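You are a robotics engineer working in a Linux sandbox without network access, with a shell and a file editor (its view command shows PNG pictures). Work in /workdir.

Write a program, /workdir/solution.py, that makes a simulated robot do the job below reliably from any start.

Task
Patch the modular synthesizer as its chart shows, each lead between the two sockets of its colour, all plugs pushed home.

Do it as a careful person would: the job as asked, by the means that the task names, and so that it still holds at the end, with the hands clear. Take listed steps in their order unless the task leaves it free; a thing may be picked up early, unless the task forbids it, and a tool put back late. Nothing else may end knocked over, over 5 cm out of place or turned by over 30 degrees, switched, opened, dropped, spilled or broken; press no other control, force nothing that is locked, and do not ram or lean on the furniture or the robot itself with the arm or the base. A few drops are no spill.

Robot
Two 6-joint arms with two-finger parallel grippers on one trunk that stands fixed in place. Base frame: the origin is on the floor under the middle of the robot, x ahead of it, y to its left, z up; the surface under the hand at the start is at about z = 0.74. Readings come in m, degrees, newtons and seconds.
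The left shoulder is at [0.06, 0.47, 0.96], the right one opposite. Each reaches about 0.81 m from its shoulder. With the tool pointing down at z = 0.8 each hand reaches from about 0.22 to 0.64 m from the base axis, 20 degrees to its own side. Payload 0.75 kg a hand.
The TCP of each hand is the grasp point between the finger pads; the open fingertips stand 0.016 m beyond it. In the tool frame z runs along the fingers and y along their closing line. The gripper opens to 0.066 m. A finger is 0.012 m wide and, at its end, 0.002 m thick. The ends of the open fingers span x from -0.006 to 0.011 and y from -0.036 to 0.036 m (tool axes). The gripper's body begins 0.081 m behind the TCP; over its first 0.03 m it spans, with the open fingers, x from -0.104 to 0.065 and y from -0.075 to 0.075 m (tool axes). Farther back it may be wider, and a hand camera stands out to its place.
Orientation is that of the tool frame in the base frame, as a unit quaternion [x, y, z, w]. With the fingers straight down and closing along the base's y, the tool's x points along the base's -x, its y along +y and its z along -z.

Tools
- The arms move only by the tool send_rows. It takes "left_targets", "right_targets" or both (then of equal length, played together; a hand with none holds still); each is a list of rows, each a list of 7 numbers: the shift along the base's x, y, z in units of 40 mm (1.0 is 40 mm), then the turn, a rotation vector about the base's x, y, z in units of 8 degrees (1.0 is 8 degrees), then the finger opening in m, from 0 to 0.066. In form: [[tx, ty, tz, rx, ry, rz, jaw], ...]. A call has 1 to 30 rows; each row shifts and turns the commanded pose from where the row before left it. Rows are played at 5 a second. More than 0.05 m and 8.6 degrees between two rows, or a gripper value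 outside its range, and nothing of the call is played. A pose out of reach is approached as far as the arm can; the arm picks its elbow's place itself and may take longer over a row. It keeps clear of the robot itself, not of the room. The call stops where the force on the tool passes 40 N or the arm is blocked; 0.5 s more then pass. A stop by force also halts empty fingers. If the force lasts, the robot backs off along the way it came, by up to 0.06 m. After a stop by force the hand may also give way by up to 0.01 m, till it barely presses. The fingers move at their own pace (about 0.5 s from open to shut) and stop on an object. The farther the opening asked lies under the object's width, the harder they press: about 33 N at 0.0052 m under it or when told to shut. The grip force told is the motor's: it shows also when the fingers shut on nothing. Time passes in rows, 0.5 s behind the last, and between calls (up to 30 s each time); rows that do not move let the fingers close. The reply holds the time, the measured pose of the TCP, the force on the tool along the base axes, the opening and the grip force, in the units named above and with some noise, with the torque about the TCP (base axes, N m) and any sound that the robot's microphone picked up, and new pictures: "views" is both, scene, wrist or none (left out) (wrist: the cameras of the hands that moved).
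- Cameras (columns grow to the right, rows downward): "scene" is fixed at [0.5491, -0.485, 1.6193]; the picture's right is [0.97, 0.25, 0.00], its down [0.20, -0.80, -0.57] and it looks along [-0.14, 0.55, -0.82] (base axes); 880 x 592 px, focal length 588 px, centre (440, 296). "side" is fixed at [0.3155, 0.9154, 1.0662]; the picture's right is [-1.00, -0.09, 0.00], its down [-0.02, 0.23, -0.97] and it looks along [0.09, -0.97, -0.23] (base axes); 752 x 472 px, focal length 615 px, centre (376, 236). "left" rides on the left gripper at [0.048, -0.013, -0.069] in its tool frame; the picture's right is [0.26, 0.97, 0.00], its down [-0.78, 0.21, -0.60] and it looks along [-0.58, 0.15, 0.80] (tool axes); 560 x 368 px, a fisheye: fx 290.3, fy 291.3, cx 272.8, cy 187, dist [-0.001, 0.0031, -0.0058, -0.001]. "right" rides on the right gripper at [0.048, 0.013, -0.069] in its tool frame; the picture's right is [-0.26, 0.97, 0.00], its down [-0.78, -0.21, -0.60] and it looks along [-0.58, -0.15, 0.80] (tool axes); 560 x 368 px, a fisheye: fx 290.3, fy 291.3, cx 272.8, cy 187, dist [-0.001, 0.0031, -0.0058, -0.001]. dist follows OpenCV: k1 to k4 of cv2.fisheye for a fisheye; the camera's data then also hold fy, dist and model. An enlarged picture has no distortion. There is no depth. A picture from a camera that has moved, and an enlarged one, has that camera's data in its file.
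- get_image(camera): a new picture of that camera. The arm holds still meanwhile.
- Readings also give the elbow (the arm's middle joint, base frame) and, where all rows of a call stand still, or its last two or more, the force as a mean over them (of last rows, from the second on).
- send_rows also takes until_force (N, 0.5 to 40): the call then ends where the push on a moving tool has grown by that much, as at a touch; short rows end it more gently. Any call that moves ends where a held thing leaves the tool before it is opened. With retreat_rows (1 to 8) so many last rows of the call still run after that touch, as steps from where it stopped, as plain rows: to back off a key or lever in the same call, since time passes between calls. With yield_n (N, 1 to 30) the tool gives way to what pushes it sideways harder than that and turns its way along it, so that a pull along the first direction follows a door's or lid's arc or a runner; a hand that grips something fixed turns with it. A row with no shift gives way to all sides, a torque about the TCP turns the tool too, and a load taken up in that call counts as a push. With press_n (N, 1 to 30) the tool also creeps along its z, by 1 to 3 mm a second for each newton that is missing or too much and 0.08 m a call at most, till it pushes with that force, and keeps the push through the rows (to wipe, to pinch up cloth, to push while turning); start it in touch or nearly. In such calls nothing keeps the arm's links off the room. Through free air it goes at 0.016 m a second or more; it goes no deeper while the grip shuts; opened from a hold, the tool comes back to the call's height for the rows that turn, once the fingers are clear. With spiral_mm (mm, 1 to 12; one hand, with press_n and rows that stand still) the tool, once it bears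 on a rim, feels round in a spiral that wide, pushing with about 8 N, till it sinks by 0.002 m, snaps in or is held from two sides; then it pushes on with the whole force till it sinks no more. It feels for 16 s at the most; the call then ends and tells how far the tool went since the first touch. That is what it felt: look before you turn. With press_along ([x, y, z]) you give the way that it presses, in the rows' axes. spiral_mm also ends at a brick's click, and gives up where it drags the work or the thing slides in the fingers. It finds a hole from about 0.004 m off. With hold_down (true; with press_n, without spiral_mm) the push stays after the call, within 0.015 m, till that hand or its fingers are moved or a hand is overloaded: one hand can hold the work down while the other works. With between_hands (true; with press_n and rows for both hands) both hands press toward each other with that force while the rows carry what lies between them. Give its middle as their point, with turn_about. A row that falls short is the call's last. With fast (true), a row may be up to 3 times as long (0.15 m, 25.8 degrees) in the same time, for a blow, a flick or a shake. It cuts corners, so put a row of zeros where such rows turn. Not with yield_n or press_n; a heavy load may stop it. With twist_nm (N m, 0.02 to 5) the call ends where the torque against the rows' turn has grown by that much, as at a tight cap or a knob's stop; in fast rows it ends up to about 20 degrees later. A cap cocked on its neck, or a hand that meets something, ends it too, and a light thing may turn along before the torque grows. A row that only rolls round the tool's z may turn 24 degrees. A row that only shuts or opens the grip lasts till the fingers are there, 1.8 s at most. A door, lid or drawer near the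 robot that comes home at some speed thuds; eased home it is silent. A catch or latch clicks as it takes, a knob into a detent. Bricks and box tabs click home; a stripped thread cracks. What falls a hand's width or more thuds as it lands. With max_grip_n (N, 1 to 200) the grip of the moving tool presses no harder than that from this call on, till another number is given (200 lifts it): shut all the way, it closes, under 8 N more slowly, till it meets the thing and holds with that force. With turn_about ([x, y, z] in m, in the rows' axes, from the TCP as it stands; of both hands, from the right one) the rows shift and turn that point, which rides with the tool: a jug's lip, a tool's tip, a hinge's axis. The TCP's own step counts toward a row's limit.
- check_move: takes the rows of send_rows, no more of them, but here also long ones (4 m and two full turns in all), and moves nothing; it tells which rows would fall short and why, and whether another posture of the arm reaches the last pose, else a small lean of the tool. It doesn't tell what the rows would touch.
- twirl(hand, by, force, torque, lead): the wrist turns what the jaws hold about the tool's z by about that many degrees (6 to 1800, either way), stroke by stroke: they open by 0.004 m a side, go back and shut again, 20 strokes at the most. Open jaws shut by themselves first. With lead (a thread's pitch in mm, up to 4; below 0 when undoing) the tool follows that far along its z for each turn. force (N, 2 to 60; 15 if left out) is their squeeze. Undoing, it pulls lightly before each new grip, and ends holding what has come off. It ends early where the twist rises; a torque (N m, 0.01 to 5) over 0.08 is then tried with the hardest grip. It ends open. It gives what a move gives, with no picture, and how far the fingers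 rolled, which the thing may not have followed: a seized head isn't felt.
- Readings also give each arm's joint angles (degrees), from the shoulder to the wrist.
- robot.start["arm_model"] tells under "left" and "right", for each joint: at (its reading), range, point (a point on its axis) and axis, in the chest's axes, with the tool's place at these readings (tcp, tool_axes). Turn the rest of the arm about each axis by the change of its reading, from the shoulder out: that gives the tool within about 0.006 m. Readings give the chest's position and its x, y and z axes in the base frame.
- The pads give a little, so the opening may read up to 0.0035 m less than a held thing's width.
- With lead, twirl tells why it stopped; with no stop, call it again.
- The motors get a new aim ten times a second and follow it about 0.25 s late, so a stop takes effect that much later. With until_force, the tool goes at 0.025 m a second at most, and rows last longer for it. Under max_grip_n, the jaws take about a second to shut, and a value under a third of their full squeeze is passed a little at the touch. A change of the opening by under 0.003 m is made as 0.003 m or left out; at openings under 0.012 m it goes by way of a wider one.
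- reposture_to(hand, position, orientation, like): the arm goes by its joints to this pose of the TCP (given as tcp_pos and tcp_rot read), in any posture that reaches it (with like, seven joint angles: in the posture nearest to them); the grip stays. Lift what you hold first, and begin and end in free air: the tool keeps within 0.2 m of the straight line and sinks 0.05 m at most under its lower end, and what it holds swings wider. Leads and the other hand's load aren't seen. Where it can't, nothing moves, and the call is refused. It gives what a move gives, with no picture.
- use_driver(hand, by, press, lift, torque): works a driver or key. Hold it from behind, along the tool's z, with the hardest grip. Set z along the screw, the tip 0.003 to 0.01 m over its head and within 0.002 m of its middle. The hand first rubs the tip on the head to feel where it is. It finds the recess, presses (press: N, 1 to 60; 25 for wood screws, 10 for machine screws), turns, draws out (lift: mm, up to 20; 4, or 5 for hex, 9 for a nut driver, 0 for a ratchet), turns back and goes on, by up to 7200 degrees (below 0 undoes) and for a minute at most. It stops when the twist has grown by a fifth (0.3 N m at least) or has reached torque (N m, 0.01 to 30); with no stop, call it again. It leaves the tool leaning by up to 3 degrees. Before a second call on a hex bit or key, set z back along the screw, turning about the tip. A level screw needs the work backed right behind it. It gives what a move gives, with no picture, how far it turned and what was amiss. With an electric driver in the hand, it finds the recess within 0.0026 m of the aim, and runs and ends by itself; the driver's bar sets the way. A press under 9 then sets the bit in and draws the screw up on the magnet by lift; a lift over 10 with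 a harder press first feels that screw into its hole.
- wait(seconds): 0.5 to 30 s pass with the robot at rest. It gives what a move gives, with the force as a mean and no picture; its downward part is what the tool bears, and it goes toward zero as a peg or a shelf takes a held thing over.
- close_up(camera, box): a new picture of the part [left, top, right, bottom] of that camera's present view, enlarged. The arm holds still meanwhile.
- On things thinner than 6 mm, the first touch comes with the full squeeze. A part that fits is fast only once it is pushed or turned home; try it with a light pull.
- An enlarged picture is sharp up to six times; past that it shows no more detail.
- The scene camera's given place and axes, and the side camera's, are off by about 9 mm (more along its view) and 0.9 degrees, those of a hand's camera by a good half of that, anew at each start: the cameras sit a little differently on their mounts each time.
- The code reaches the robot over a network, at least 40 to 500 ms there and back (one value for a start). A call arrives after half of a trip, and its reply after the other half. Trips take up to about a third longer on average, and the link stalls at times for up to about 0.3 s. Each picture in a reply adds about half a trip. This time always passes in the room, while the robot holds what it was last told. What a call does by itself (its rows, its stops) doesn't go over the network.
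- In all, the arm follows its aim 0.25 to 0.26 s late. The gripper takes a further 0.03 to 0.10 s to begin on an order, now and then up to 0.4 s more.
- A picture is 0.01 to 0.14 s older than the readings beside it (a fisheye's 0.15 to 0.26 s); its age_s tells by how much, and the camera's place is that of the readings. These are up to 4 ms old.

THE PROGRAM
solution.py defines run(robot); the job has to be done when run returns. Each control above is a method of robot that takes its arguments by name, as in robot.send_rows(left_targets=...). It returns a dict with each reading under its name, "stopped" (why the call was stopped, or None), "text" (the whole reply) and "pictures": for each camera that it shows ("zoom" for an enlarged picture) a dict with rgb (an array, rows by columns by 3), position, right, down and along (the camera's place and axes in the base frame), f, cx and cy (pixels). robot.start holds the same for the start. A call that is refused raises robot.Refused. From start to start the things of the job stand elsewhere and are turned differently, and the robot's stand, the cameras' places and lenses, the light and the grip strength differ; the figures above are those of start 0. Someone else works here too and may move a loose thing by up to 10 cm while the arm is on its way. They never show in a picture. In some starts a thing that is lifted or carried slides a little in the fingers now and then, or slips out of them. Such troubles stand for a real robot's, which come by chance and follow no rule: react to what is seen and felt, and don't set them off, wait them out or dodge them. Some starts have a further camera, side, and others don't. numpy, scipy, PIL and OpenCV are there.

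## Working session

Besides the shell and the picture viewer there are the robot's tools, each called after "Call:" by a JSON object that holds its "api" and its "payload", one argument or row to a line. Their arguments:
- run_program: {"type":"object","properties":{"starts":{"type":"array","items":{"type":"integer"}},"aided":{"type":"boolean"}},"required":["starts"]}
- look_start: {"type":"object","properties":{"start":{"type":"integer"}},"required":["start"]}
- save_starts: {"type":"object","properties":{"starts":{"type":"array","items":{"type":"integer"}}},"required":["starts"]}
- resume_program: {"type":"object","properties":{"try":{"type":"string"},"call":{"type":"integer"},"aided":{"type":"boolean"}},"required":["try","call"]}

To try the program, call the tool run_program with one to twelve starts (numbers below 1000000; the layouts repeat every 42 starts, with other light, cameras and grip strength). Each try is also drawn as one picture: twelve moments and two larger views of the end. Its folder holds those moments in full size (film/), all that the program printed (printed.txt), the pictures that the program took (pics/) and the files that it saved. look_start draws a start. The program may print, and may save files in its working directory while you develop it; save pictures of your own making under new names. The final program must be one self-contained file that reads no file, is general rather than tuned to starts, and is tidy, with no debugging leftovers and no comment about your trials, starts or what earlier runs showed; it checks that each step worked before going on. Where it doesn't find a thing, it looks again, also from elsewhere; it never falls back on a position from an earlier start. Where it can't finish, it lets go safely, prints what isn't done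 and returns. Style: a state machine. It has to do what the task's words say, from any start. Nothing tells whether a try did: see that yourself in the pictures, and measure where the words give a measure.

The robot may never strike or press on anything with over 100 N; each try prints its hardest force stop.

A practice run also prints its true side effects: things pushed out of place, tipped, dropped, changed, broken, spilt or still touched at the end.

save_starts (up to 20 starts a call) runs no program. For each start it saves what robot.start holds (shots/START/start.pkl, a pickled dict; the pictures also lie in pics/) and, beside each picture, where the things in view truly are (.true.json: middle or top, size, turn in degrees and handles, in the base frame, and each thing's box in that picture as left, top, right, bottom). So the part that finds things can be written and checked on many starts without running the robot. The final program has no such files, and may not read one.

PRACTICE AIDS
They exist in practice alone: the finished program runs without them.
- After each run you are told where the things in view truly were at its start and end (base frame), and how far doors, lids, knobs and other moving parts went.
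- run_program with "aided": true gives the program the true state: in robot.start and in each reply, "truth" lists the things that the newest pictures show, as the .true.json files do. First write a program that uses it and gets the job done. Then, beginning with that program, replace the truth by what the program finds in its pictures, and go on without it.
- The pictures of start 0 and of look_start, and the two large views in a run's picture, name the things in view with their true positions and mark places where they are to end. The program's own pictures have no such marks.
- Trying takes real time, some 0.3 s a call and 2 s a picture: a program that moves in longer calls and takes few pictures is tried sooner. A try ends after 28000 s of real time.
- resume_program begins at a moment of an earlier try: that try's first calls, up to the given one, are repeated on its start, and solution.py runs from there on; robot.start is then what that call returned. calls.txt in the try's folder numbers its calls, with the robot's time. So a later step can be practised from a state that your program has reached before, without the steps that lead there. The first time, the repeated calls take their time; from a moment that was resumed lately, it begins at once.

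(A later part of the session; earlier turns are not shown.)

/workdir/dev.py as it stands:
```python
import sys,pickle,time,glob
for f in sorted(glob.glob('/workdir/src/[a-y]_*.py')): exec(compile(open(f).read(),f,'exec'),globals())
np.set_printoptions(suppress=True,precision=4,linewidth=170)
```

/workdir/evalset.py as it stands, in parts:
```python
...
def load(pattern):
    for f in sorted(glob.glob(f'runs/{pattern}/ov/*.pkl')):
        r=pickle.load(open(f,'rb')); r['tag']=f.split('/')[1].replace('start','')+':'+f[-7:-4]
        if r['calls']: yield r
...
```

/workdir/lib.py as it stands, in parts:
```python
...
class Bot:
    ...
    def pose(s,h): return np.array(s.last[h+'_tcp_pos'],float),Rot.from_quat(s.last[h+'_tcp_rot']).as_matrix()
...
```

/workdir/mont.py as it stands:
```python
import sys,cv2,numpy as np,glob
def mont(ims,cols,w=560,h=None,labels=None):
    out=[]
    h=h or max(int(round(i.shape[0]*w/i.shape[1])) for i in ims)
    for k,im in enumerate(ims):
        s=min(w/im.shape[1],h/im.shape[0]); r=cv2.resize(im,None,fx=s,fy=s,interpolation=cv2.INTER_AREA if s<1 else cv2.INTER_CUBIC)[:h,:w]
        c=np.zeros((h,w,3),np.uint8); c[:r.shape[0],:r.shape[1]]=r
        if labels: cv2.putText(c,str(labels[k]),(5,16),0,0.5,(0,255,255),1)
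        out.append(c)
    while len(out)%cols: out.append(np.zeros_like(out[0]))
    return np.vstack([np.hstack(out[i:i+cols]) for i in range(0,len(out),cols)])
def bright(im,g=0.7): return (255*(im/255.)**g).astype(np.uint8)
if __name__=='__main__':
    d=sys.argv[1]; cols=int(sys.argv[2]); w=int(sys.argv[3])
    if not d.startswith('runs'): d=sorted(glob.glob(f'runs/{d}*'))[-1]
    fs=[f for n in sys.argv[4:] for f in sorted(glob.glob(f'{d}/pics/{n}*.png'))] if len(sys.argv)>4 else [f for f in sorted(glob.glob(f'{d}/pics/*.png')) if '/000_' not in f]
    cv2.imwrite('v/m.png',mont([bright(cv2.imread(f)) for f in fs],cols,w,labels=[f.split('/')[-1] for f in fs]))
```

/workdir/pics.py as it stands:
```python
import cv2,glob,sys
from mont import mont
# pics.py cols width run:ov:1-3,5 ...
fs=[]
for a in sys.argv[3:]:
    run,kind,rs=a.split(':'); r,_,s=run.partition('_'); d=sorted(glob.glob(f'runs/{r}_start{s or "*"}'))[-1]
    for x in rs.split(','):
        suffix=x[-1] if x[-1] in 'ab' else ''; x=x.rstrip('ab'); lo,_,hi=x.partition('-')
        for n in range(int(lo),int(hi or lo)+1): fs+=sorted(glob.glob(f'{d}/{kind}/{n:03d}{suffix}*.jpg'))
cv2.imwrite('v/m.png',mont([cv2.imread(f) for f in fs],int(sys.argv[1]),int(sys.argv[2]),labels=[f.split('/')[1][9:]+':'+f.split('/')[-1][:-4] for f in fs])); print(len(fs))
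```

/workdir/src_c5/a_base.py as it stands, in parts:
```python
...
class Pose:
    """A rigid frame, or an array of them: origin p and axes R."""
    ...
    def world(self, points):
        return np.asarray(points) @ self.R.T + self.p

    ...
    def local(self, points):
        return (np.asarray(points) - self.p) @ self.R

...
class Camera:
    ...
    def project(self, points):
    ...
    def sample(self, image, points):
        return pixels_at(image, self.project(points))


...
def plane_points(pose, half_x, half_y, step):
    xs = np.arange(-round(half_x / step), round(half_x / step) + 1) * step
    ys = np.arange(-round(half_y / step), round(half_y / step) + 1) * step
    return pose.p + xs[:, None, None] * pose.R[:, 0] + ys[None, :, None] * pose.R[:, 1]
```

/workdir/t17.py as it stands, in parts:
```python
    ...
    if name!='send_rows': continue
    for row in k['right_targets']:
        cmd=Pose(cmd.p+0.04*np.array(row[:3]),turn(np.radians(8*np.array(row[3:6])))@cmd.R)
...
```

View /workdir/v/m.png

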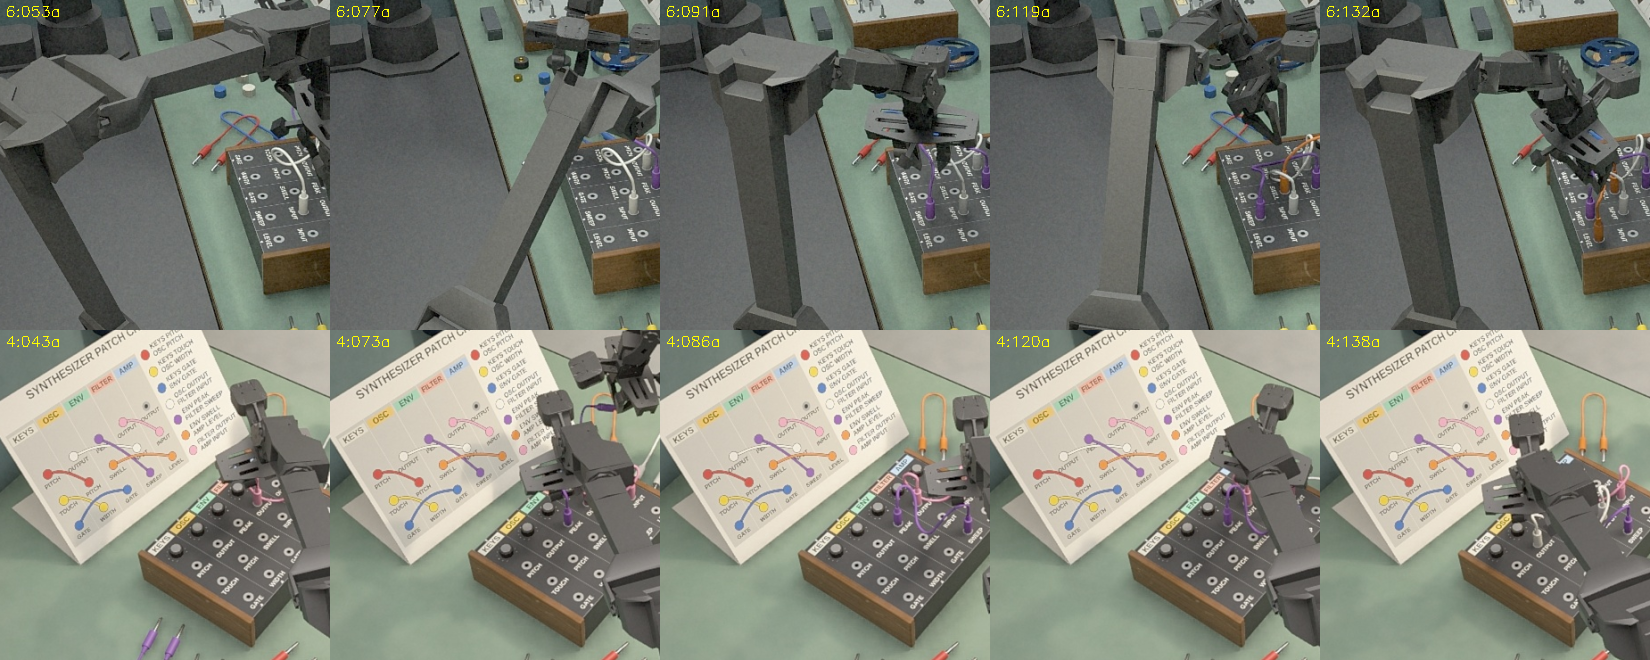

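```bash
cd /workdir && cat > t30.py <<'E'
from dev import *
from types import SimpleNamespace as NS
for d,ns in(('026_start2',range(16,31)),('026_start1',range(133,143)),('026_start5',range(29,42))):
    for n in ns:
        try: r=pickle.load(open(f'runs/{d}/ov/{n:03d}.pkl','rb'))
        except Exception: continue
        if r['calls']:
            p,m=r['calls'][-1][3]; print(d[-1],n,p.p*1e3,p.z,round(m,2),'hand',r['hand'].pose.p*1e3,'other',r['other'].pose.p*1e3)
E
python t30.py | cut -c1-190; python pics.py 5 330 026_2:ov:21-24,29 026_1:ov:134-137,138
```

```text
2 16 [ 314.2249 -172.3597  970.1263] [-0.0407  0.1045 -0.9937] 1.07 hand [ 227.7192 -132.8835  975.9536] other [ 274.5883 -157.2725 1216.2195]
2 17 [ 328.4298 -181.6541  971.6497] [ 0.0165  0.0685 -0.9975] 1.2 hand [ 278.8393 -141.1186  970.9216] other [ 274.6871 -157.3703 1216.521 ]
2 18 [ 329.1657 -181.8862  972.2311] [ 0.0129  0.0727 -0.9973] 0.99 hand [ 322.903  -176.1812  958.1515] other [ 274.5871 -157.4747 1216.9172]
2 20 [ 312.1674 -172.6864  972.4004] [-0.0606  0.1156 -0.9914] 1.13 hand [ 228.0469 -136.0569  986.1801] other [ 274.3834 -157.9786 1218.7148]
2 21 [ 324.2112 -180.0593  973.1656] [-0.009   0.085  -0.9963] 1.25 hand [ 279.3041 -138.9742  974.1476] other [ 274.283  -158.0795 1218.912 ]
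2 22 [ 325.5252 -181.2787  973.9796] [-0.0005  0.0785 -0.9969] 1.13 hand [ 318.1971 -172.63    960.5514] other [ 274.1839 -158.1827 1219.1095]
2 23 [ 316.8772 -176.1151  973.5063] [-0.0407  0.1026 -0.9939] 0.95 hand [ 318.8665 -175.0833  961.0747] other [ 274.1835 -158.1827 1219.2101]
2 24 [ 323.1749 -180.0155  974.0005] [-0.0108  0.0859 -0.9962] 1.15 hand [ 307.7153 -171.9574  958.6176] other [ 273.8841 -158.3862 1219.6071]
2 26 [ 320.075  -178.4879  973.9432] [ 0.0055  0.0787 -0.9969] 1.09 hand [ 229.699  -136.6502  990.1923] other [ 273.6849 -158.7879 1220.2032]
2 27 [ 318.6605 -177.6506  974.7265] [-0.024   0.0894 -0.9957] 1.23 hand [ 290.1487 -142.1106  970.39  ] other [ 273.5854 -158.8889 1220.3017]
2 28 [ 316.3236 -175.949   974.559 ] [-0.0394  0.1024 -0.994 ] 0.98 hand [ 314.2775 -170.2124  959.1055] other [ 273.5854 -158.8889 1220.3017]
2 29 [ 321.2702 -179.663   974.7104] [-0.017   0.0895 -0.9958] 1.18 hand [ 306.7135 -170.7645  958.7837] other [ 273.5867 -158.9918 1220.3983]
2 30 [ 321.9849 -180.414   974.9389] [-0.0125  0.0835 -0.9964] 1.07 hand [ 316.8874 -172.3048  964.365 ] other [ 273.4871 -158.9934 1220.3973]
1 133 [ 326.7044 -199.7902 1071.3037] [-0.0393  0.0526 -0.9978] 0.97 hand [ 264.2586 -120.1652 1097.1104] other [ 292.5756 -152.5145 1328.9227]
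1 134 [ 317.0636 -187.0538 1072.7068] [-0.0767  0.1037 -0.9916] 0.85 hand [ 311.8853 -161.3903 1081.1533] other [ 292.4761 -152.4157 1329.2356]
1 135 [ 320.4895 -188.2958 1072.7092] [-0.0624  0.0964 -0.9934] 0.98 hand [ 310.3451 -181.6955 1062.402 ] other [ 292.4765 -152.4096 1329.3287]
1 136 [ 329.3652 -195.5887 1072.2774] [-0.0278  0.0671 -0.9974] 0.97 hand [ 319.6014 -180.9908 1062.0412] other [ 292.3753 -152.3117 1329.4362]
1 137 [ 323.5903 -192.9131 1072.7308] [-0.0478  0.076  -0.996 ] 0.96 hand [ 327.5078 -189.1105 1061.3154] other [ 292.3728 -152.2115 1329.4396]
1 139 [ 317.3869 -179.6242 1073.6269] [-0.0889  0.1066 -0.9903] 0.82 hand [ 271.4798 -116.7173 1108.3335] other [ 292.3628 -151.8104 1329.4531]
1 140 [ 324.0578 -191.7794 1071.439 ] [-0.0441  0.0776 -0.996 ] 0.85 hand [ 303.2652 -140.9549 1084.5633] other [ 292.3636 -151.796  1329.4312]
1 141 [ 323.8676 -191.7434 1072.0512] [-0.0478  0.0772 -0.9959] 0.95 hand [ 319.3491 -185.5431 1058.8912] other [ 292.3611 -151.6958 1329.4346]
1 142 [ 324.0678 -191.6052 1072.2745] [-0.0462  0.0777 -0.9959] 0.95 hand [ 322.0669 -185.6737 1067.0758] other [ 292.3602 -151.6963 1329.3319]
5 29 [ 440.8076 -135.8817  964.0656] [ 0.0233  0.0445 -0.9987] 0.54 hand [277.2093 -81.6524 947.6566] other [ 414.6328 -139.5801 1165.3405]
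5 30 [ 456.7048 -141.1994  970.3188] [ 0.2516 -0.0014 -0.9678] 1.02 hand [ 395.6963 -131.9832  963.1968] other [ 414.2262 -139.8793 1165.833 ]
5 32 [ 441.0847 -138.0062  965.9549] [ 0.1229  0.0235 -0.9921] 0.64 hand [272.3882 -82.8262 958.3074] other [ 413.0075 -140.3832 1167.0048]
5 33 [ 455.1177 -141.3648  971.2989] [ 0.2485  0.0041 -0.9686] 0.98 hand [ 394.8759 -132.3413  958.0389] other [ 412.809  -140.4863 1167.2888]
5 35 [ 452.8936 -141.146   969.6203] [ 0.256  -0.0065 -0.9667] 0.66 hand [270.5027 -82.5408 953.649 ] other [ 412.3955 -140.7854 1168.1903]
5 37 [ 445.1318 -139.8747  967.5302] [ 0.1659  0.0134 -0.986 ] 0.76 hand [269.7486 -85.7892 951.4285] other [ 412.0856 -141.081  1168.5975]
5 38 [ 453.1035 -142.419   972.2067] [ 0.204   0.0102 -0.9789] 1.09 hand [ 399.1387 -133.7407  952.8351] other [ 411.9835 -141.1806 1168.6951]
5 40 [ 448.6658 -140.8492  969.7091] [ 0.2383 -0.0006 -0.9712] 0.71 hand [268.4168 -83.4315 955.8686] other [ 411.4798 -141.2879 1169.4693]
9
```

View /workdir/v/m.png

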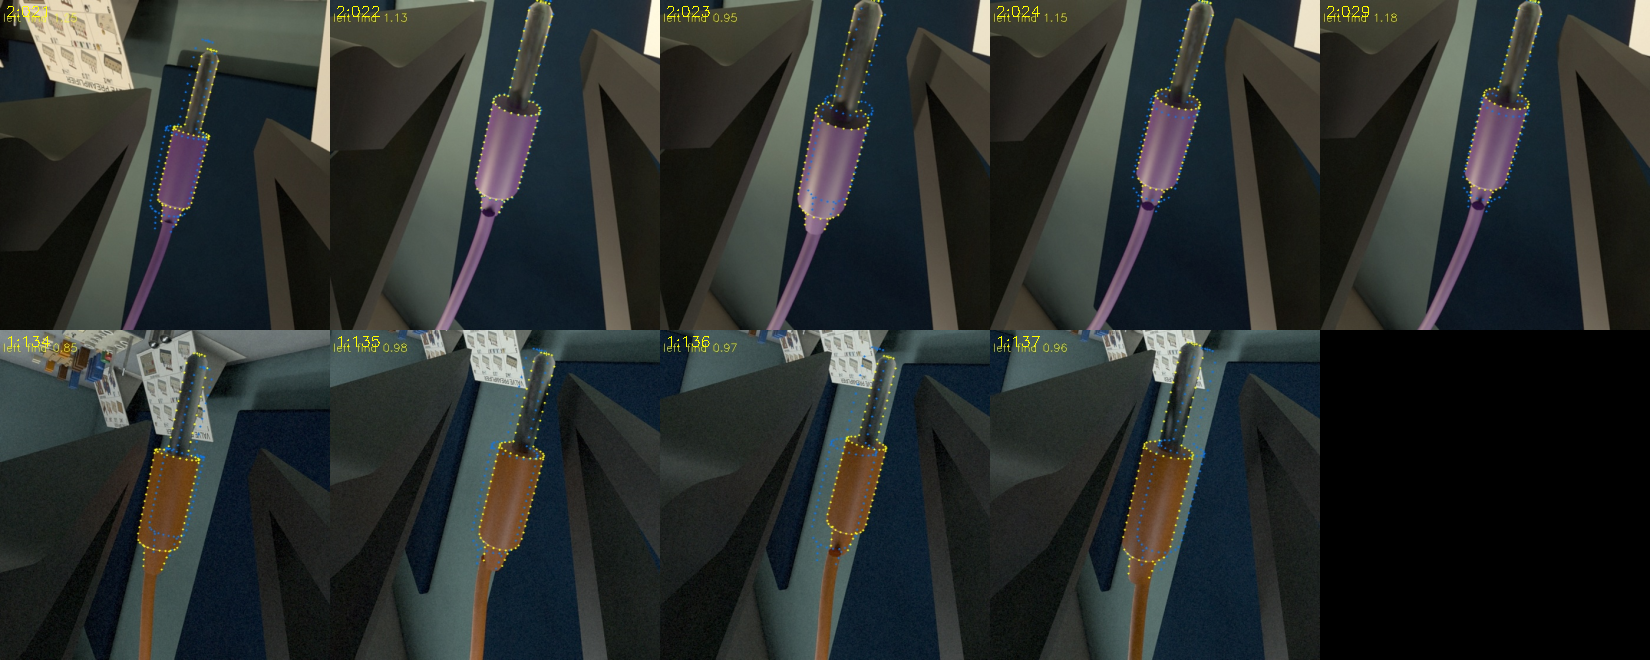

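```bash
cd /workdir && python - <<'E'
from dev import *
L=pickle.load(open('runs/026_start6/log.pkl','rb'))
for n,name,k,r in L:
    if n in(77,78,83): print(n,r['text'][:420].replace('\n',' | '),'...',r['text'][-500:].replace('\n',' | '),r['stopped'],np.sum(k['right_targets'],0))
import collections
C=collections.Counter()
for f in glob.glob('runs/02[56]*/log.pkl'):
    for n,name,k,r in pickle.load(open(f,'rb')):
        for a in r:
            C[a]+=1
        if r.get('heard'): C['heard '+str(r['heard'])]+=1
print(C)
from mont import mont
ims=[]
for s in (1,2,4,6):
    for k in range(3): ims.append(pickle.load(open(f'runs/026_start{s}/chart{k}.pkl','rb'))[0].rgb[:,:,::-1].copy())
print([i.shape for i in ims[:3]])
cv2.imwrite('v/m.png',mont(ims,3,520))
E
```

```text
77 clock: 172.8 | left_tcp_pos: [0.3573, -0.0374, 1.2059] | left_tcp_rot: [0.511, 0.285, 0.705, 0.401] | left_contact_force: [-1.4, 7.2, -0.4] | left_mean force: [-1.76, 7.7, 0.0] | left_ft_torque: [-0.04, 0.03, 0.0] | left_width: 0.0126 | left_gripper_force: 29.5 | left_joint angles: [78.0, 34.4, 0.0, 61.6, -110.0, 80.1, -21.6] | left_elbow: [0.106, 0.2559, 1.174] | right_tcp_pos: [-0.0075, -0.0788, 1.1177] | right_tcp_rot: [-0.246, 0.951,  ... p_pos: [-0.0075, -0.0788, 1.1177] | right_tcp_rot: [-0.246, 0.951, 0.101, 0.162] | right_contact_force: [1.4, -1.1, 1.6] | right_mean force: [0.92, -0.89, 1.83] | right_ft_torque: [0.26, 0.2, 0.14] | right_width: 0.0398 | right_gripper_force: 0.1 | right_joint angles: [109.4, 0.2, 0.0, 81.5, -19.4, 88.1, 79.3] | right_elbow: [0.04, -0.4129, 1.2599] | right joints allow a turn about the tool's z of: [90.0, -250.0] | chest position: [0.0001, 0.0, 0.9599] | chest axes: [[1.0, 0.0, 0.0], [0.0, 1.0, 0.0], [0.0, 0.0, 1.0]] None [-9.3073  0.0475 -4.2858 -4.0016  0.3241 -0.4696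  1.12  ]
78 clock: 174.5 | left_tcp_pos: [0.3573, -0.0374, 1.2058] | left_tcp_rot: [0.511, 0.284, 0.705, 0.401] | left_contact_force: [-1.7, 7.0, 0.5] | left_ft_torque: [-0.05, 0.0, -0.02] | left_width: 0.0126 | left_gripper_force: 29.6 | left_joint angles: [78.0, 34.4, 0.0, 61.5, -110.0, 80.1, -21.6] | left_elbow: [0.106, 0.2559, 1.174] | right_tcp_pos: [-0.0041, -0.0752, 1.1046] | right_tcp_rot: [-0.23, 0.954, 0.089, 0.17] | right_contact_force: [1 ... 1, 2.1] | right_ft_torque: [0.26, 0.21, 0.16] | right_width: 0.0398 | right_gripper_force: 0.1 | right_joint angles: [109.2, 1.5, 0.0, 82.5, -20.4, 87.5, 81.4] | right_elbow: [0.0379, -0.4059, 1.2579] | right hand out of reach, approached as far as the arm can: row 5 (row 5: the arm would meet the robot's body; short by 0.006 m and 2.0 degrees) | right joints allow a turn about the tool's z of: [90.0, -250.0] | chest position: [0.0001, 0.0, 0.9599] | chest axes: [[1.0, 0.0, 0.0], [0.0, 1.0, 0.0], [0.0, 0.0, 1.0]] None [ 5.9199  1.936  -4.6215  0.1733 -7.5534 -7.028   1.12  ]
83 clock: 179.6 | left_tcp_pos: [0.3572, -0.0376, 1.2058] | left_tcp_rot: [0.511, 0.284, 0.705, 0.401] | left_contact_force: [-0.7, 4.8, 0.0] | left_ft_torque: [-0.02, 0.0, 0.02] | left_width: 0.0126 | left_gripper_force: 30.7 | left_joint angles: [78.0, 34.5, 0.0, 61.5, -110.0, 80.1, -21.6] | left_elbow: [0.106, 0.2559, 1.174] | right_tcp_pos: [-0.0014, -0.0736, 1.0563] | right_tcp_rot: [-0.235, 0.953, 0.052, 0.184] | right_contact_force: [ ...  4.9] | right_ft_torque: [-0.14, 0.07, -0.04] | right_width: 0.0398 | right_gripper_force: 0.0 | right_joint angles: [109.4, 4.1, 0.0, 88.4, -21.8, 83.8, 83.3] | right_elbow: [0.0331, -0.3941, 1.2552] | right hand out of reach, approached as far as the arm can: row 4 (row 4: the arm would meet the robot's body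; short by 0.004 m and 1.0 degrees) | right joints allow a turn about the tool's z of: [90.0, -110.0] | chest position: [0.0001, 0.0, 0.9599] | chest axes: [[1.0, 0.0, 0.0], [0.0, 1.0, 0.0], [0.0, 0.0, 1.0]] None [ 5.8544  1.8877 -5.0745 -0.6148 -8.5574 -5.0589  1.12  ]
Counter({'stopped': 5466, 'text': 5466, 'clock': 3388, 'left_tcp_pos': 3388, 'left_tcp_rot': 3388, 'left_contact_force': 3388, 'left_ft_torque': 3388, 'left_width': 3388, 'left_gripper_force': 3388, 'left_joint angles': 3388, 'left_elbow': 3388, 'right_tcp_pos': 3388, 'right_tcp_rot': 3388, 'right_contact_force': 3388, 'right_ft_torque': 3388, 'right_width': 3388, 'right_gripper_force': 3388, 'right_joint angles': 3388, 'right_elbow': 3388, 'chest position': 3388, 'chest axes': 3388, 'left_mean force': 3377, 'right_mean force': 3377, "left joints allow a turn about the tool's z of": 1995, "right joints allow a turn about the tool's z of": 1603, 'stops so far': 1146, '0.69 times; it has an f, cx and cy of its own': 186, '1.14 times; it has an f, cx and cy of its own': 175, '1.07 times; it has an f, cx and cy of its own': 175, '1.38 times; it has an f, cx and cy of its own': 74, 'heard': 66, 'heard snap': 64, '1.29 times; it has an f, cx and cy of its own': 48, '1.37 times; it has an f, cx and cy of its own': 37, '1.42 times; it has an f, cx and cy of its own': 33, '1.81 times; it has an f, cx and cy of its own': 29, '1.73 times; it has an f, cx and cy of its own': 28, '1.82 times; it has an f, cx and cy of its own': 27, '1.21 times; it has an f, cx and cy of its own': 27, '1.76 times; it has an f, cx and cy of its own': 26, '1.78 times; it has an f, cx and cy of its own': 25, '1.39 times; it has an f, cx and cy of its own': 24, '1.75 times; it has an f, cx and cy of its own': 24, '1.41 times; it has an f,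 cx and cy of its own': 24, '1.36 times; it has an f, cx and cy of its own': 24, '1.40 times; it has an f, cx and cy of its own': 23, '1.44 times; it has an f, cx and cy of its own': 23, '1.85 times; it has an f, cx and cy of its own': 23, '1.77 times; it has an f, cx and cy of its own': 22, '1.80 times; it has an f, cx and cy of its own': 22, '1.46 times; it has an f, cx and cy of its own': 21, '1.83 times; it has an f, cx and cy of its own': 21, '1.79 times; it has an f, cx and cy of its own': 21, '1.45 times; it has an f, cx and cy of its own': 20, '1.86 times; it has an f, cx and cy of its own': 19, '1.35 times; it has an f, cx and cy of its own': 18, '1.61 times; it has an f, cx and cy of its own': 18, '1.43 times; it has an f, cx and cy of its own': 17, '1.74 times; it has an f, cx and cy of its own': 17, '1.96 times; it has an f, cx and cy of its own': 17, '1.20 times; it has an f, cx and cy of its own': 17, '1.19 times; it has an f, cx and cy of its own': 17, '1.84 times; it has an f, cx and cy of its own': 17, '1.52 times; it has an f, cx and cy of its own': 16, '1.49 times; it has an f, cx and cy of its own': 16, '1.91 times; it has an f, cx and cy of its own': 16, '1.87 times; it has an f, cx and cy of its own': 16, '1.59 times; it has an f, cx and cy of its own': 16, '1.65 times; it has an f, cx and cy of its own': 16, '1.23 times; it has an f, cx and cy of its own': 16, '1.60 times; it has an f, cx and cy of its own': 15, '1.72 times; it has an f, cx and cy of its own': 14, '1.53 times; it has an f, cx and cy of its own': 14, '1.70 times; it has an f, cx and cy of its own': 14, '1.22 times; it has an f, cx and cy of its own': 14, '2.04 times; it has an f, cx and cy of its own': 14, '2.35 times; it has an f, cx and cy of its own': 13, '1.99 times; it has an f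, cx and cy of its own': 13, '1.71 times; it has an f, cx and cy of its own': 12, '0.81 times; it has an f, cx and cy of its own': 12, '1.51 times; it has an f, cx and cy of its own': 12, '2.09 times; it has an f, cx and cy of its own': 12, '2.06 times; it has an f, cx and cy of its own': 11, '1.94 times; it has an f, cx and cy of its own': 11, '1.67 times; it has an f, cx and cy of its own': 10, '1.64 times; it has an f, cx and cy of its own': 10, '1.47 times; it has an f, cx and cy of its own': 10, '1.69 times; it has an f, cx and cy of its own': 10, '1.90 times; it has an f, cx and cy of its own': 10, '2.11 times; it has an f, cx and cy of its own': 10, '1.93 times; it has an f, cx and cy of its own': 10, '2.08 times; it has an f, cx and cy of its own': 10, '1.54 times; it has an f, cx and cy of its own': 10, '1.63 times; it has an f, cx and cy of its own': 10, '2.01 times; it has an f, cx and cy of its own': 10, '2.00 times; it has an f, cx and cy of its own': 10, '1.97 times; it has an f, cx and cy of its own': 10, '1.68 times; it has an f, cx and cy of its own': 10, '2.15 times; it has an f, cx and cy of its own': 9, '1.62 times; it has an f, cx and cy of its own': 9, '1.92 times; it has an f, cx and cy of its own': 9, '2.03 times; it has an f, cx and cy of its own': 9, '1.88 times; it has an f, cx and cy of its own': 8, '1.34 times; it has an f, cx and cy of its own': 8, '2.10 times; it has an f, cx and cy of its own': 7, '1.50 times; it has an f, cx and cy of its own': 7, '2.20 times; it has an f, cx and cy of its own': 7, '2.13 times; it has an f, cx and cy of its own': 7, '2.07 times; it has an f, cx and cy of its own': 7, '2.02 times; it has an f, cx and cy of its own': 7, '1.66 times; it has an f, cx and cy of its own': 7, '1.48 times; it has an f, cx and cy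 of its own': 7, '1.58 times; it has an f, cx and cy of its own': 6, '2.05 times; it has an f, cx and cy of its own': 6, '2.12 times; it has an f, cx and cy of its own': 6, '2.17 times; it has an f, cx and cy of its own': 6, '2.14 times; it has an f, cx and cy of its own': 6, '2.23 times; it has an f, cx and cy of its own': 6, '1.16 times; it has an f, cx and cy of its own': 6, '1.55 times; it has an f, cx and cy of its own': 6, '1.98 times; it has an f, cx and cy of its own': 6, '1.25 times; it has an f, cx and cy of its own': 6, '1.31 times; it has an f, cx and cy of its own': 5, '1.56 times; it has an f, cx and cy of its own': 5, '2.33 times; it has an f, cx and cy of its own': 5, '1.95 times; it has an f, cx and cy of its own': 5, '1.27 times; it has an f, cx and cy of its own': 5, '2.18 times; it has an f, cx and cy of its own': 5, '1.57 times; it has an f, cx and cy of its own': 5, '2.42 times; it has an f, cx and cy of its own': 5, '1.33 times; it has an f, cx and cy of its own': 5, '2.51 times; it has an f, cx and cy of its own': 5, '2.37 times; it has an f, cx and cy of its own': 4, '1.28 times; it has an f, cx and cy of its own': 4, '2.19 times; it has an f, cx and cy of its own': 4, '1.24 times; it has an f, cx and cy of its own': 4, '1.89 times; it has an f, cx and cy of its own': 4, 'right hand out of reach, approached as far as the arm can': 4, '2.34 times; it has an f, cx and cy of its own': 4, '2.29 times; it has an f, cx and cy of its own': 4, '2.36 times; it has an f, cx and cy of its own': 4, '2.39 times; it has an f, cx and cy of its own': 3, '2.25 times; it has an f, cx and cy of its own': 3, '2.16 times; it has an f, cx and cy of its own': 3, '1.26 times; it has an f, cx and cy of its own': 3, '2.21 times; it has an f, cx and cy of its own': 3, '2.49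 times; it has an f, cx and cy of its own': 3, '2.58 times; it has an f, cx and cy of its own': 3, '2.28 times; it has an f, cx and cy of its own': 3, '2.30 times; it has an f, cx and cy of its own': 2, '1.18 times; it has an f, cx and cy of its own': 2, '1.32 times; it has an f, cx and cy of its own': 2, '1.30 times; it has an f, cx and cy of its own': 2, 'stopped in row 4 (left hand)': 2, '2.55 times; it has an f, cx and cy of its own': 2, '2.41 times; it has an f, cx and cy of its own': 2, '2.32 times; it has an f, cx and cy of its own': 2, '2.50 times; it has an f, cx and cy of its own': 2, '2.52 times; it has an f, cx and cy of its own': 2, '2.54 times; it has an f, cx and cy of its own': 2, '2.27 times; it has an f, cx and cy of its own': 2, '2.73 times; it has an f, cx and cy of its own': 2, 'stopped in row 3 (left hand)': 1, 'stopped in row 1 (left hand)': 1, '2.44 times; it has an f, cx and cy of its own': 1, 'the left wrist leant on something, up to 19 N': 1, 'the right forearm leant on something, up to 15 N': 1, 'stopped in row 14 (left hand)': 1, 'heard thud, thud': 1, 'stopped in row 13 (right hand)': 1, 'left hand out of reach, approached as far as the arm can': 1, 'stopped in row 4 (right hand)': 1, '2.24 times; it has an f, cx and cy of its own': 1, 'stopped in row 13 (left hand)': 1, 'stopped in row 24 (left hand)': 1, 'heard thud': 1, 'stopped in row 5 (left hand)': 1, 'stopped in row 9 (left hand)': 1, '2.31 times; it has an f, cx and cy of its own': 1, '2.38 times; it has an f, cx and cy of its own': 1, '2.61 times; it has an f, cx and cy of its own': 1, '2.48 times; it has an f, cx and cy of its own': 1, '2.46 times; it has an f, cx and cy of its own': 1, 'stopped in row 12 (left hand)': 1, '2.43 times; it has an f, cx and cy of its own': 1, 'stopped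 in row 1 (right hand)': 1})
[(560, 560, 3), (560, 560, 3), (592, 880, 3)]
```

View /workdir/v/m.png

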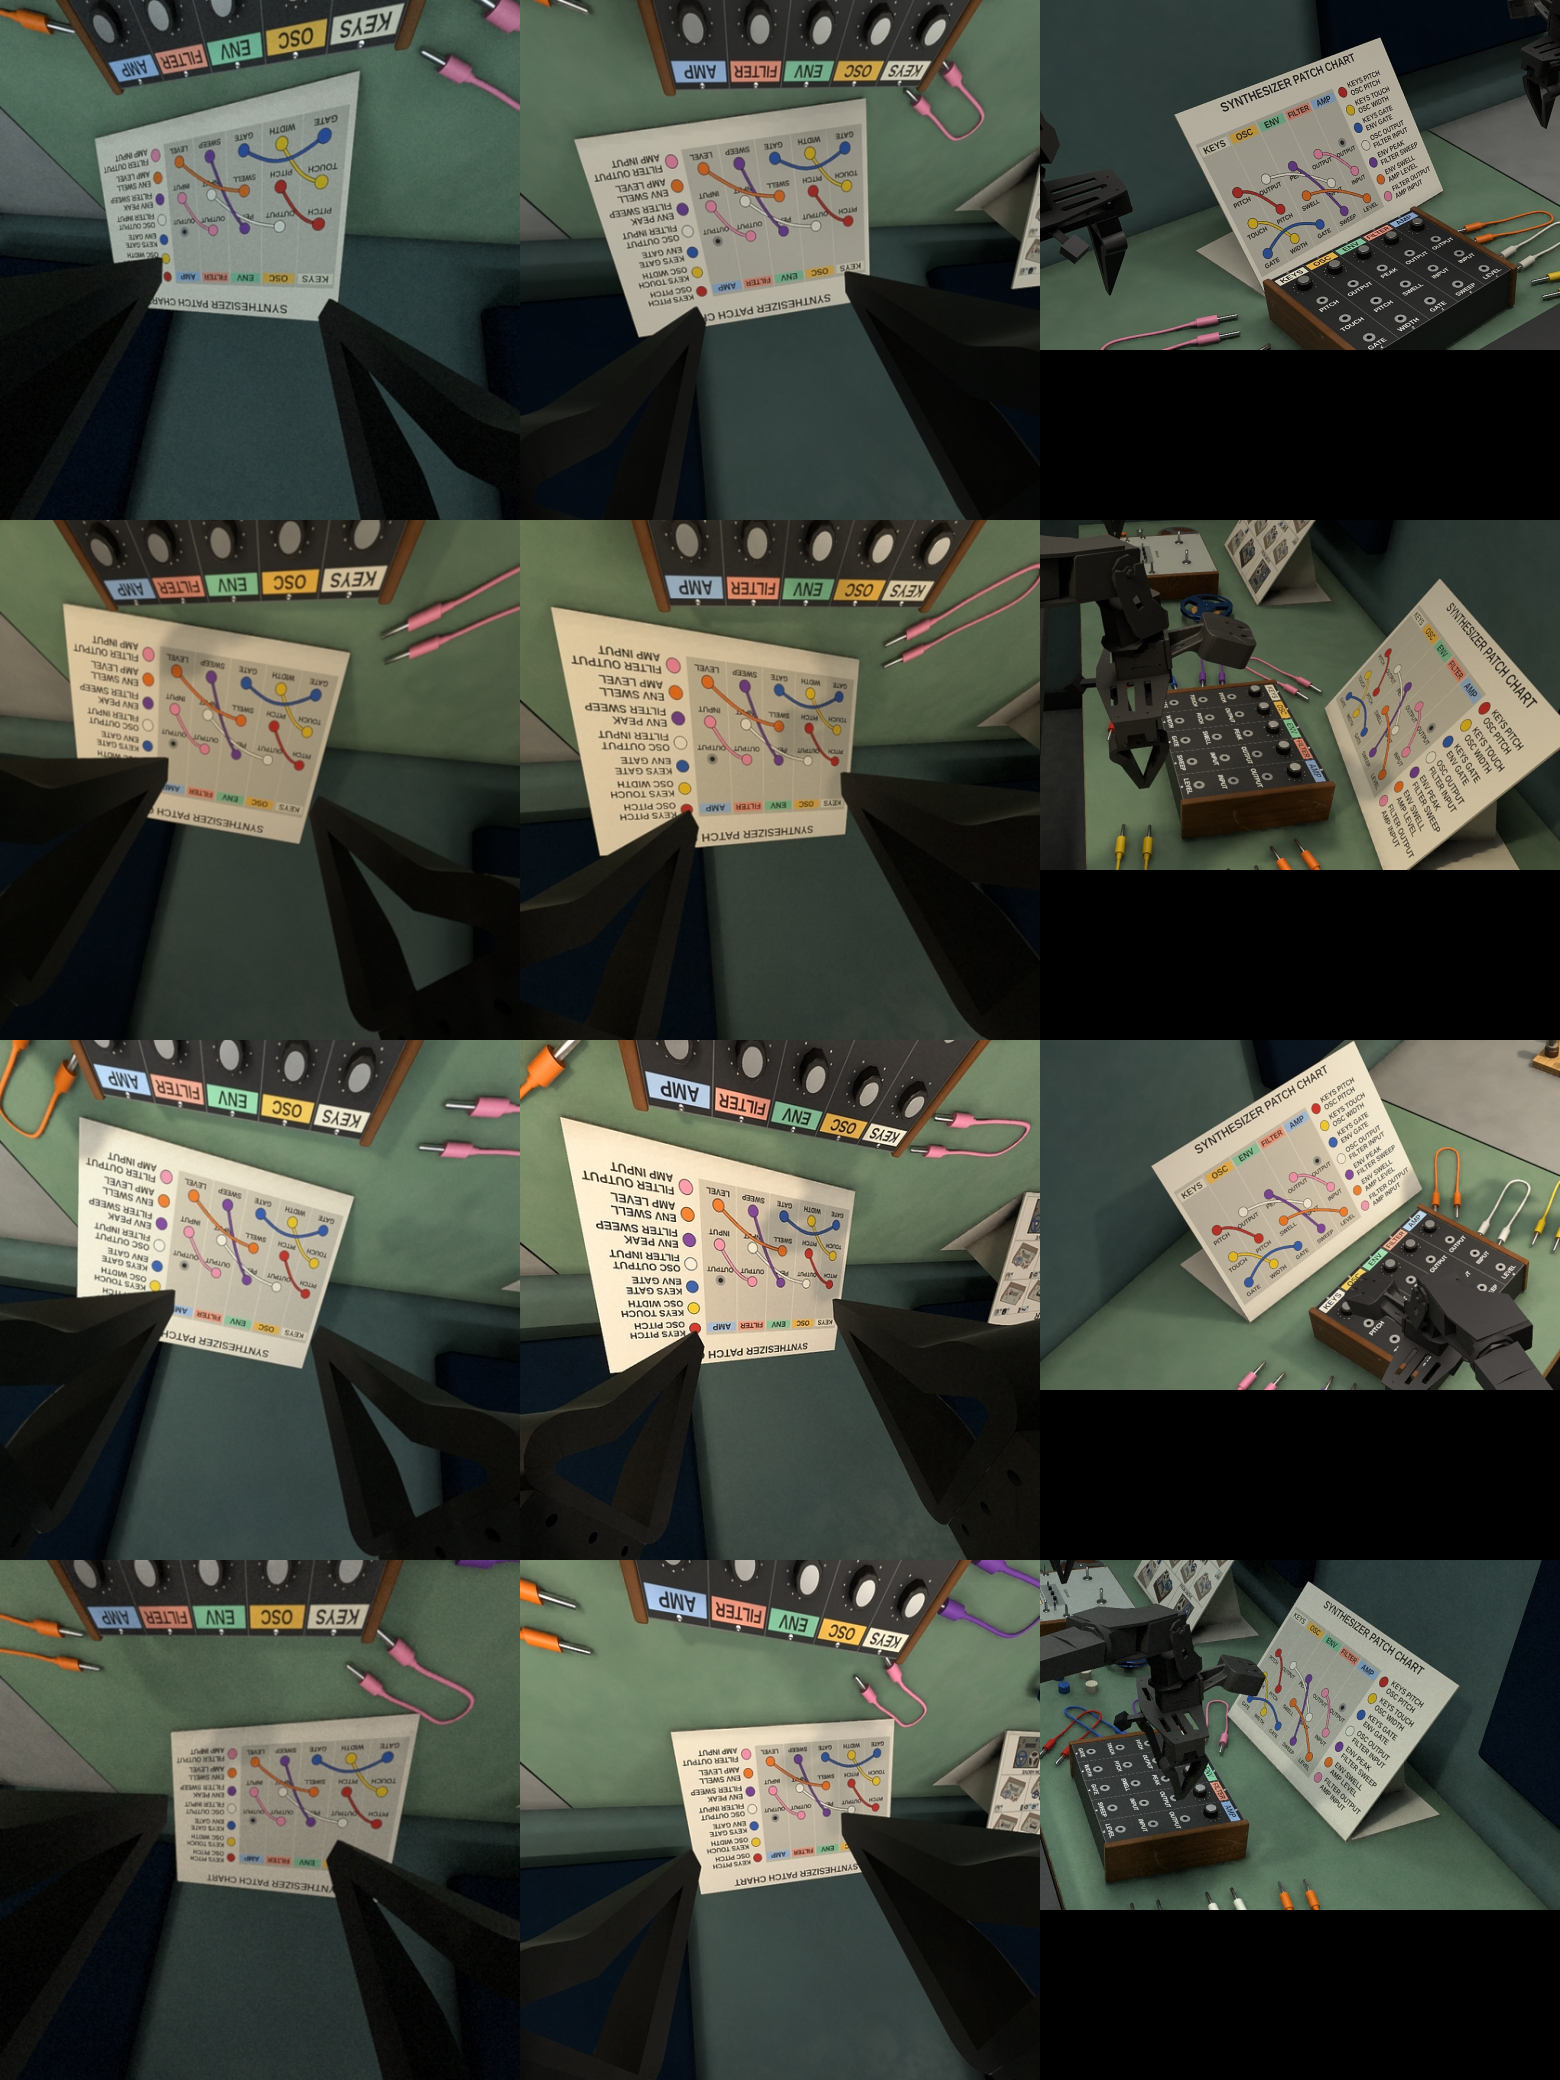

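```bash
cd /workdir && cat > t31.py <<'E'
from dev import *
from mont import mont
for f in glob.glob('runs/02[56]*/log.pkl'):
    for n,name,k,r in pickle.load(open(f,'rb')):
        for a in r:
            if 'leant' in a or 'out of reach' in a: print(f,n,a,str(r[a])[:80],r['left_tcp_pos'],r['right_tcp_pos'])
# corners: 0 bottom-left,1 bottom-right,2 top-right,3 top-left
obs={(1,0):{1:(96,139),0:(359,72)},(1,1):{1:(55,142),0:(346,99),2:(120,336)},(4,0):{1:(80,78),0:(353,156),3:(303,328)},(4,1):{1:(40,79),0:(336,163),2:(90,333),3:(315,310)},
(2,0):{1:(64,84),0:(349,133),3:(300,323)},(2,1):{1:(31,88),0:(338,139),2:(80,335),3:(325,313)},(6,0):{1:(171,172),0:(419,155),2:(178,321)},(6,1):{1:(152,173),0:(374,160),2:(181,333)}}
S=[1,2,4,6]; C={k:pickle.load(open(f'runs/026_start{k[0]}/chart{k[1]}.pkl','rb')) for k in obs}
def frame(x,s):
    i=4+3*S.index(s); return Pose((x[i],x[i+1],x[3]),rot_z(x[i+2])@rot_y(-x[2]))
def res(x):
    out=[]
    for k,o in obs.items():
        F=frame(x,k[0])
        for c,uv in o.items():
            p=[(0,x[0]/2,0),(0,-x[0]/2,0),(x[1],-x[0]/2,0),(x[1],x[0]/2,0)][c]
            out+=list(C[k][0].project(F.world(p))-np.array(uv)*560/520)
    return np.array(out+[(x[3]-0.741)*2000])
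r=least_squares(res,[0.4,0.28,1.0,0.74]+[0.65,0,0]*4); print(r.x,np.abs(r.fun).mean(),np.degrees(r.x[2]))
ims=[]
for k in [(2,1),(4,1),(6,0),(1,0)]:
    F=frame(r.x,k[0]); P=plane_points(Pose(F.world((r.x[1]/2,0,0)),F.R),0.16,0.22,0.0005)[::-1,::-1]
    ims.append(C[k][0].sample(C[k][0].rgb,P)[:,:,::-1].copy()); print(k,C[k][3].local(F.p))
cv2.imwrite('v/m.png',mont(ims,2,881))
E
python t31.py
```

```text
runs/026_start3/log.pkl 303 the left wrist leant on something, up to 19 N  [0.3458, -0.0365, 1.2751] [0.3626, 0.0505, 1.0932]
runs/026_start3/log.pkl 324 the right forearm leant on something, up to 15 N  [0.1724, -0.0568, 1.2398] [0.3026, -0.1285, 1.332]
runs/026_start6/log.pkl 78 right hand out of reach, approached as far as the arm can row 5 (row 5: the arm would meet the robot's body; short by 0.006 m and 2.0 degr [0.3573, -0.0374, 1.2058] [-0.0041, -0.0752, 1.1046]
runs/026_start6/log.pkl 82 right hand out of reach, approached as far as the arm can row 1 (row 1: the arm would meet the robot's body; short by 0.033 m and 7.0 degr [0.3572, -0.0375, 1.2059] [-0.0045, -0.0759, 1.1036]
runs/026_start6/log.pkl 83 right hand out of reach, approached as far as the arm can row 4 (row 4: the arm would meet the robot's body; short by 0.004 m and 1.0 degr [0.3572, -0.0376, 1.2058] [-0.0014, -0.0736, 1.0563]
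runs/026_start6/log.pkl 87 right hand out of reach, approached as far as the arm can row 1 (row 1: the arm would meet the robot's body; short by 0.04 m and 8.0 degre [0.3572, -0.0377, 1.2057] [-0.0013, -0.074, 1.0551]
runs/026_start1/log.pkl 493 left hand out of reach, approached as far as the arm can row 1 (row 1: the arm would meet the robot's body; short by 0.003 m and 0.0 degr [0.2519, 0.108, 0.7604] [0.3264, -0.3281, 1.0173]
[ 0.4322  0.3055  1.0556  0.7408  0.5904 -0.1458  0.1887  0.6892 -0.1008 -0.1043  0.7351  0.0429 -0.1621  0.6655 -0.0121  0.0977] 1.3476542181616906 60.48024031014948
(2, 1) [ 0.2193 -0.0711 -0.0752]
(4, 1) [ 0.2391 -0.0215 -0.0752]
(6, 0) [ 0.3015  0.0669 -0.0752]
(1, 0) [ 0.2193 -0.0875 -0.0752]
```

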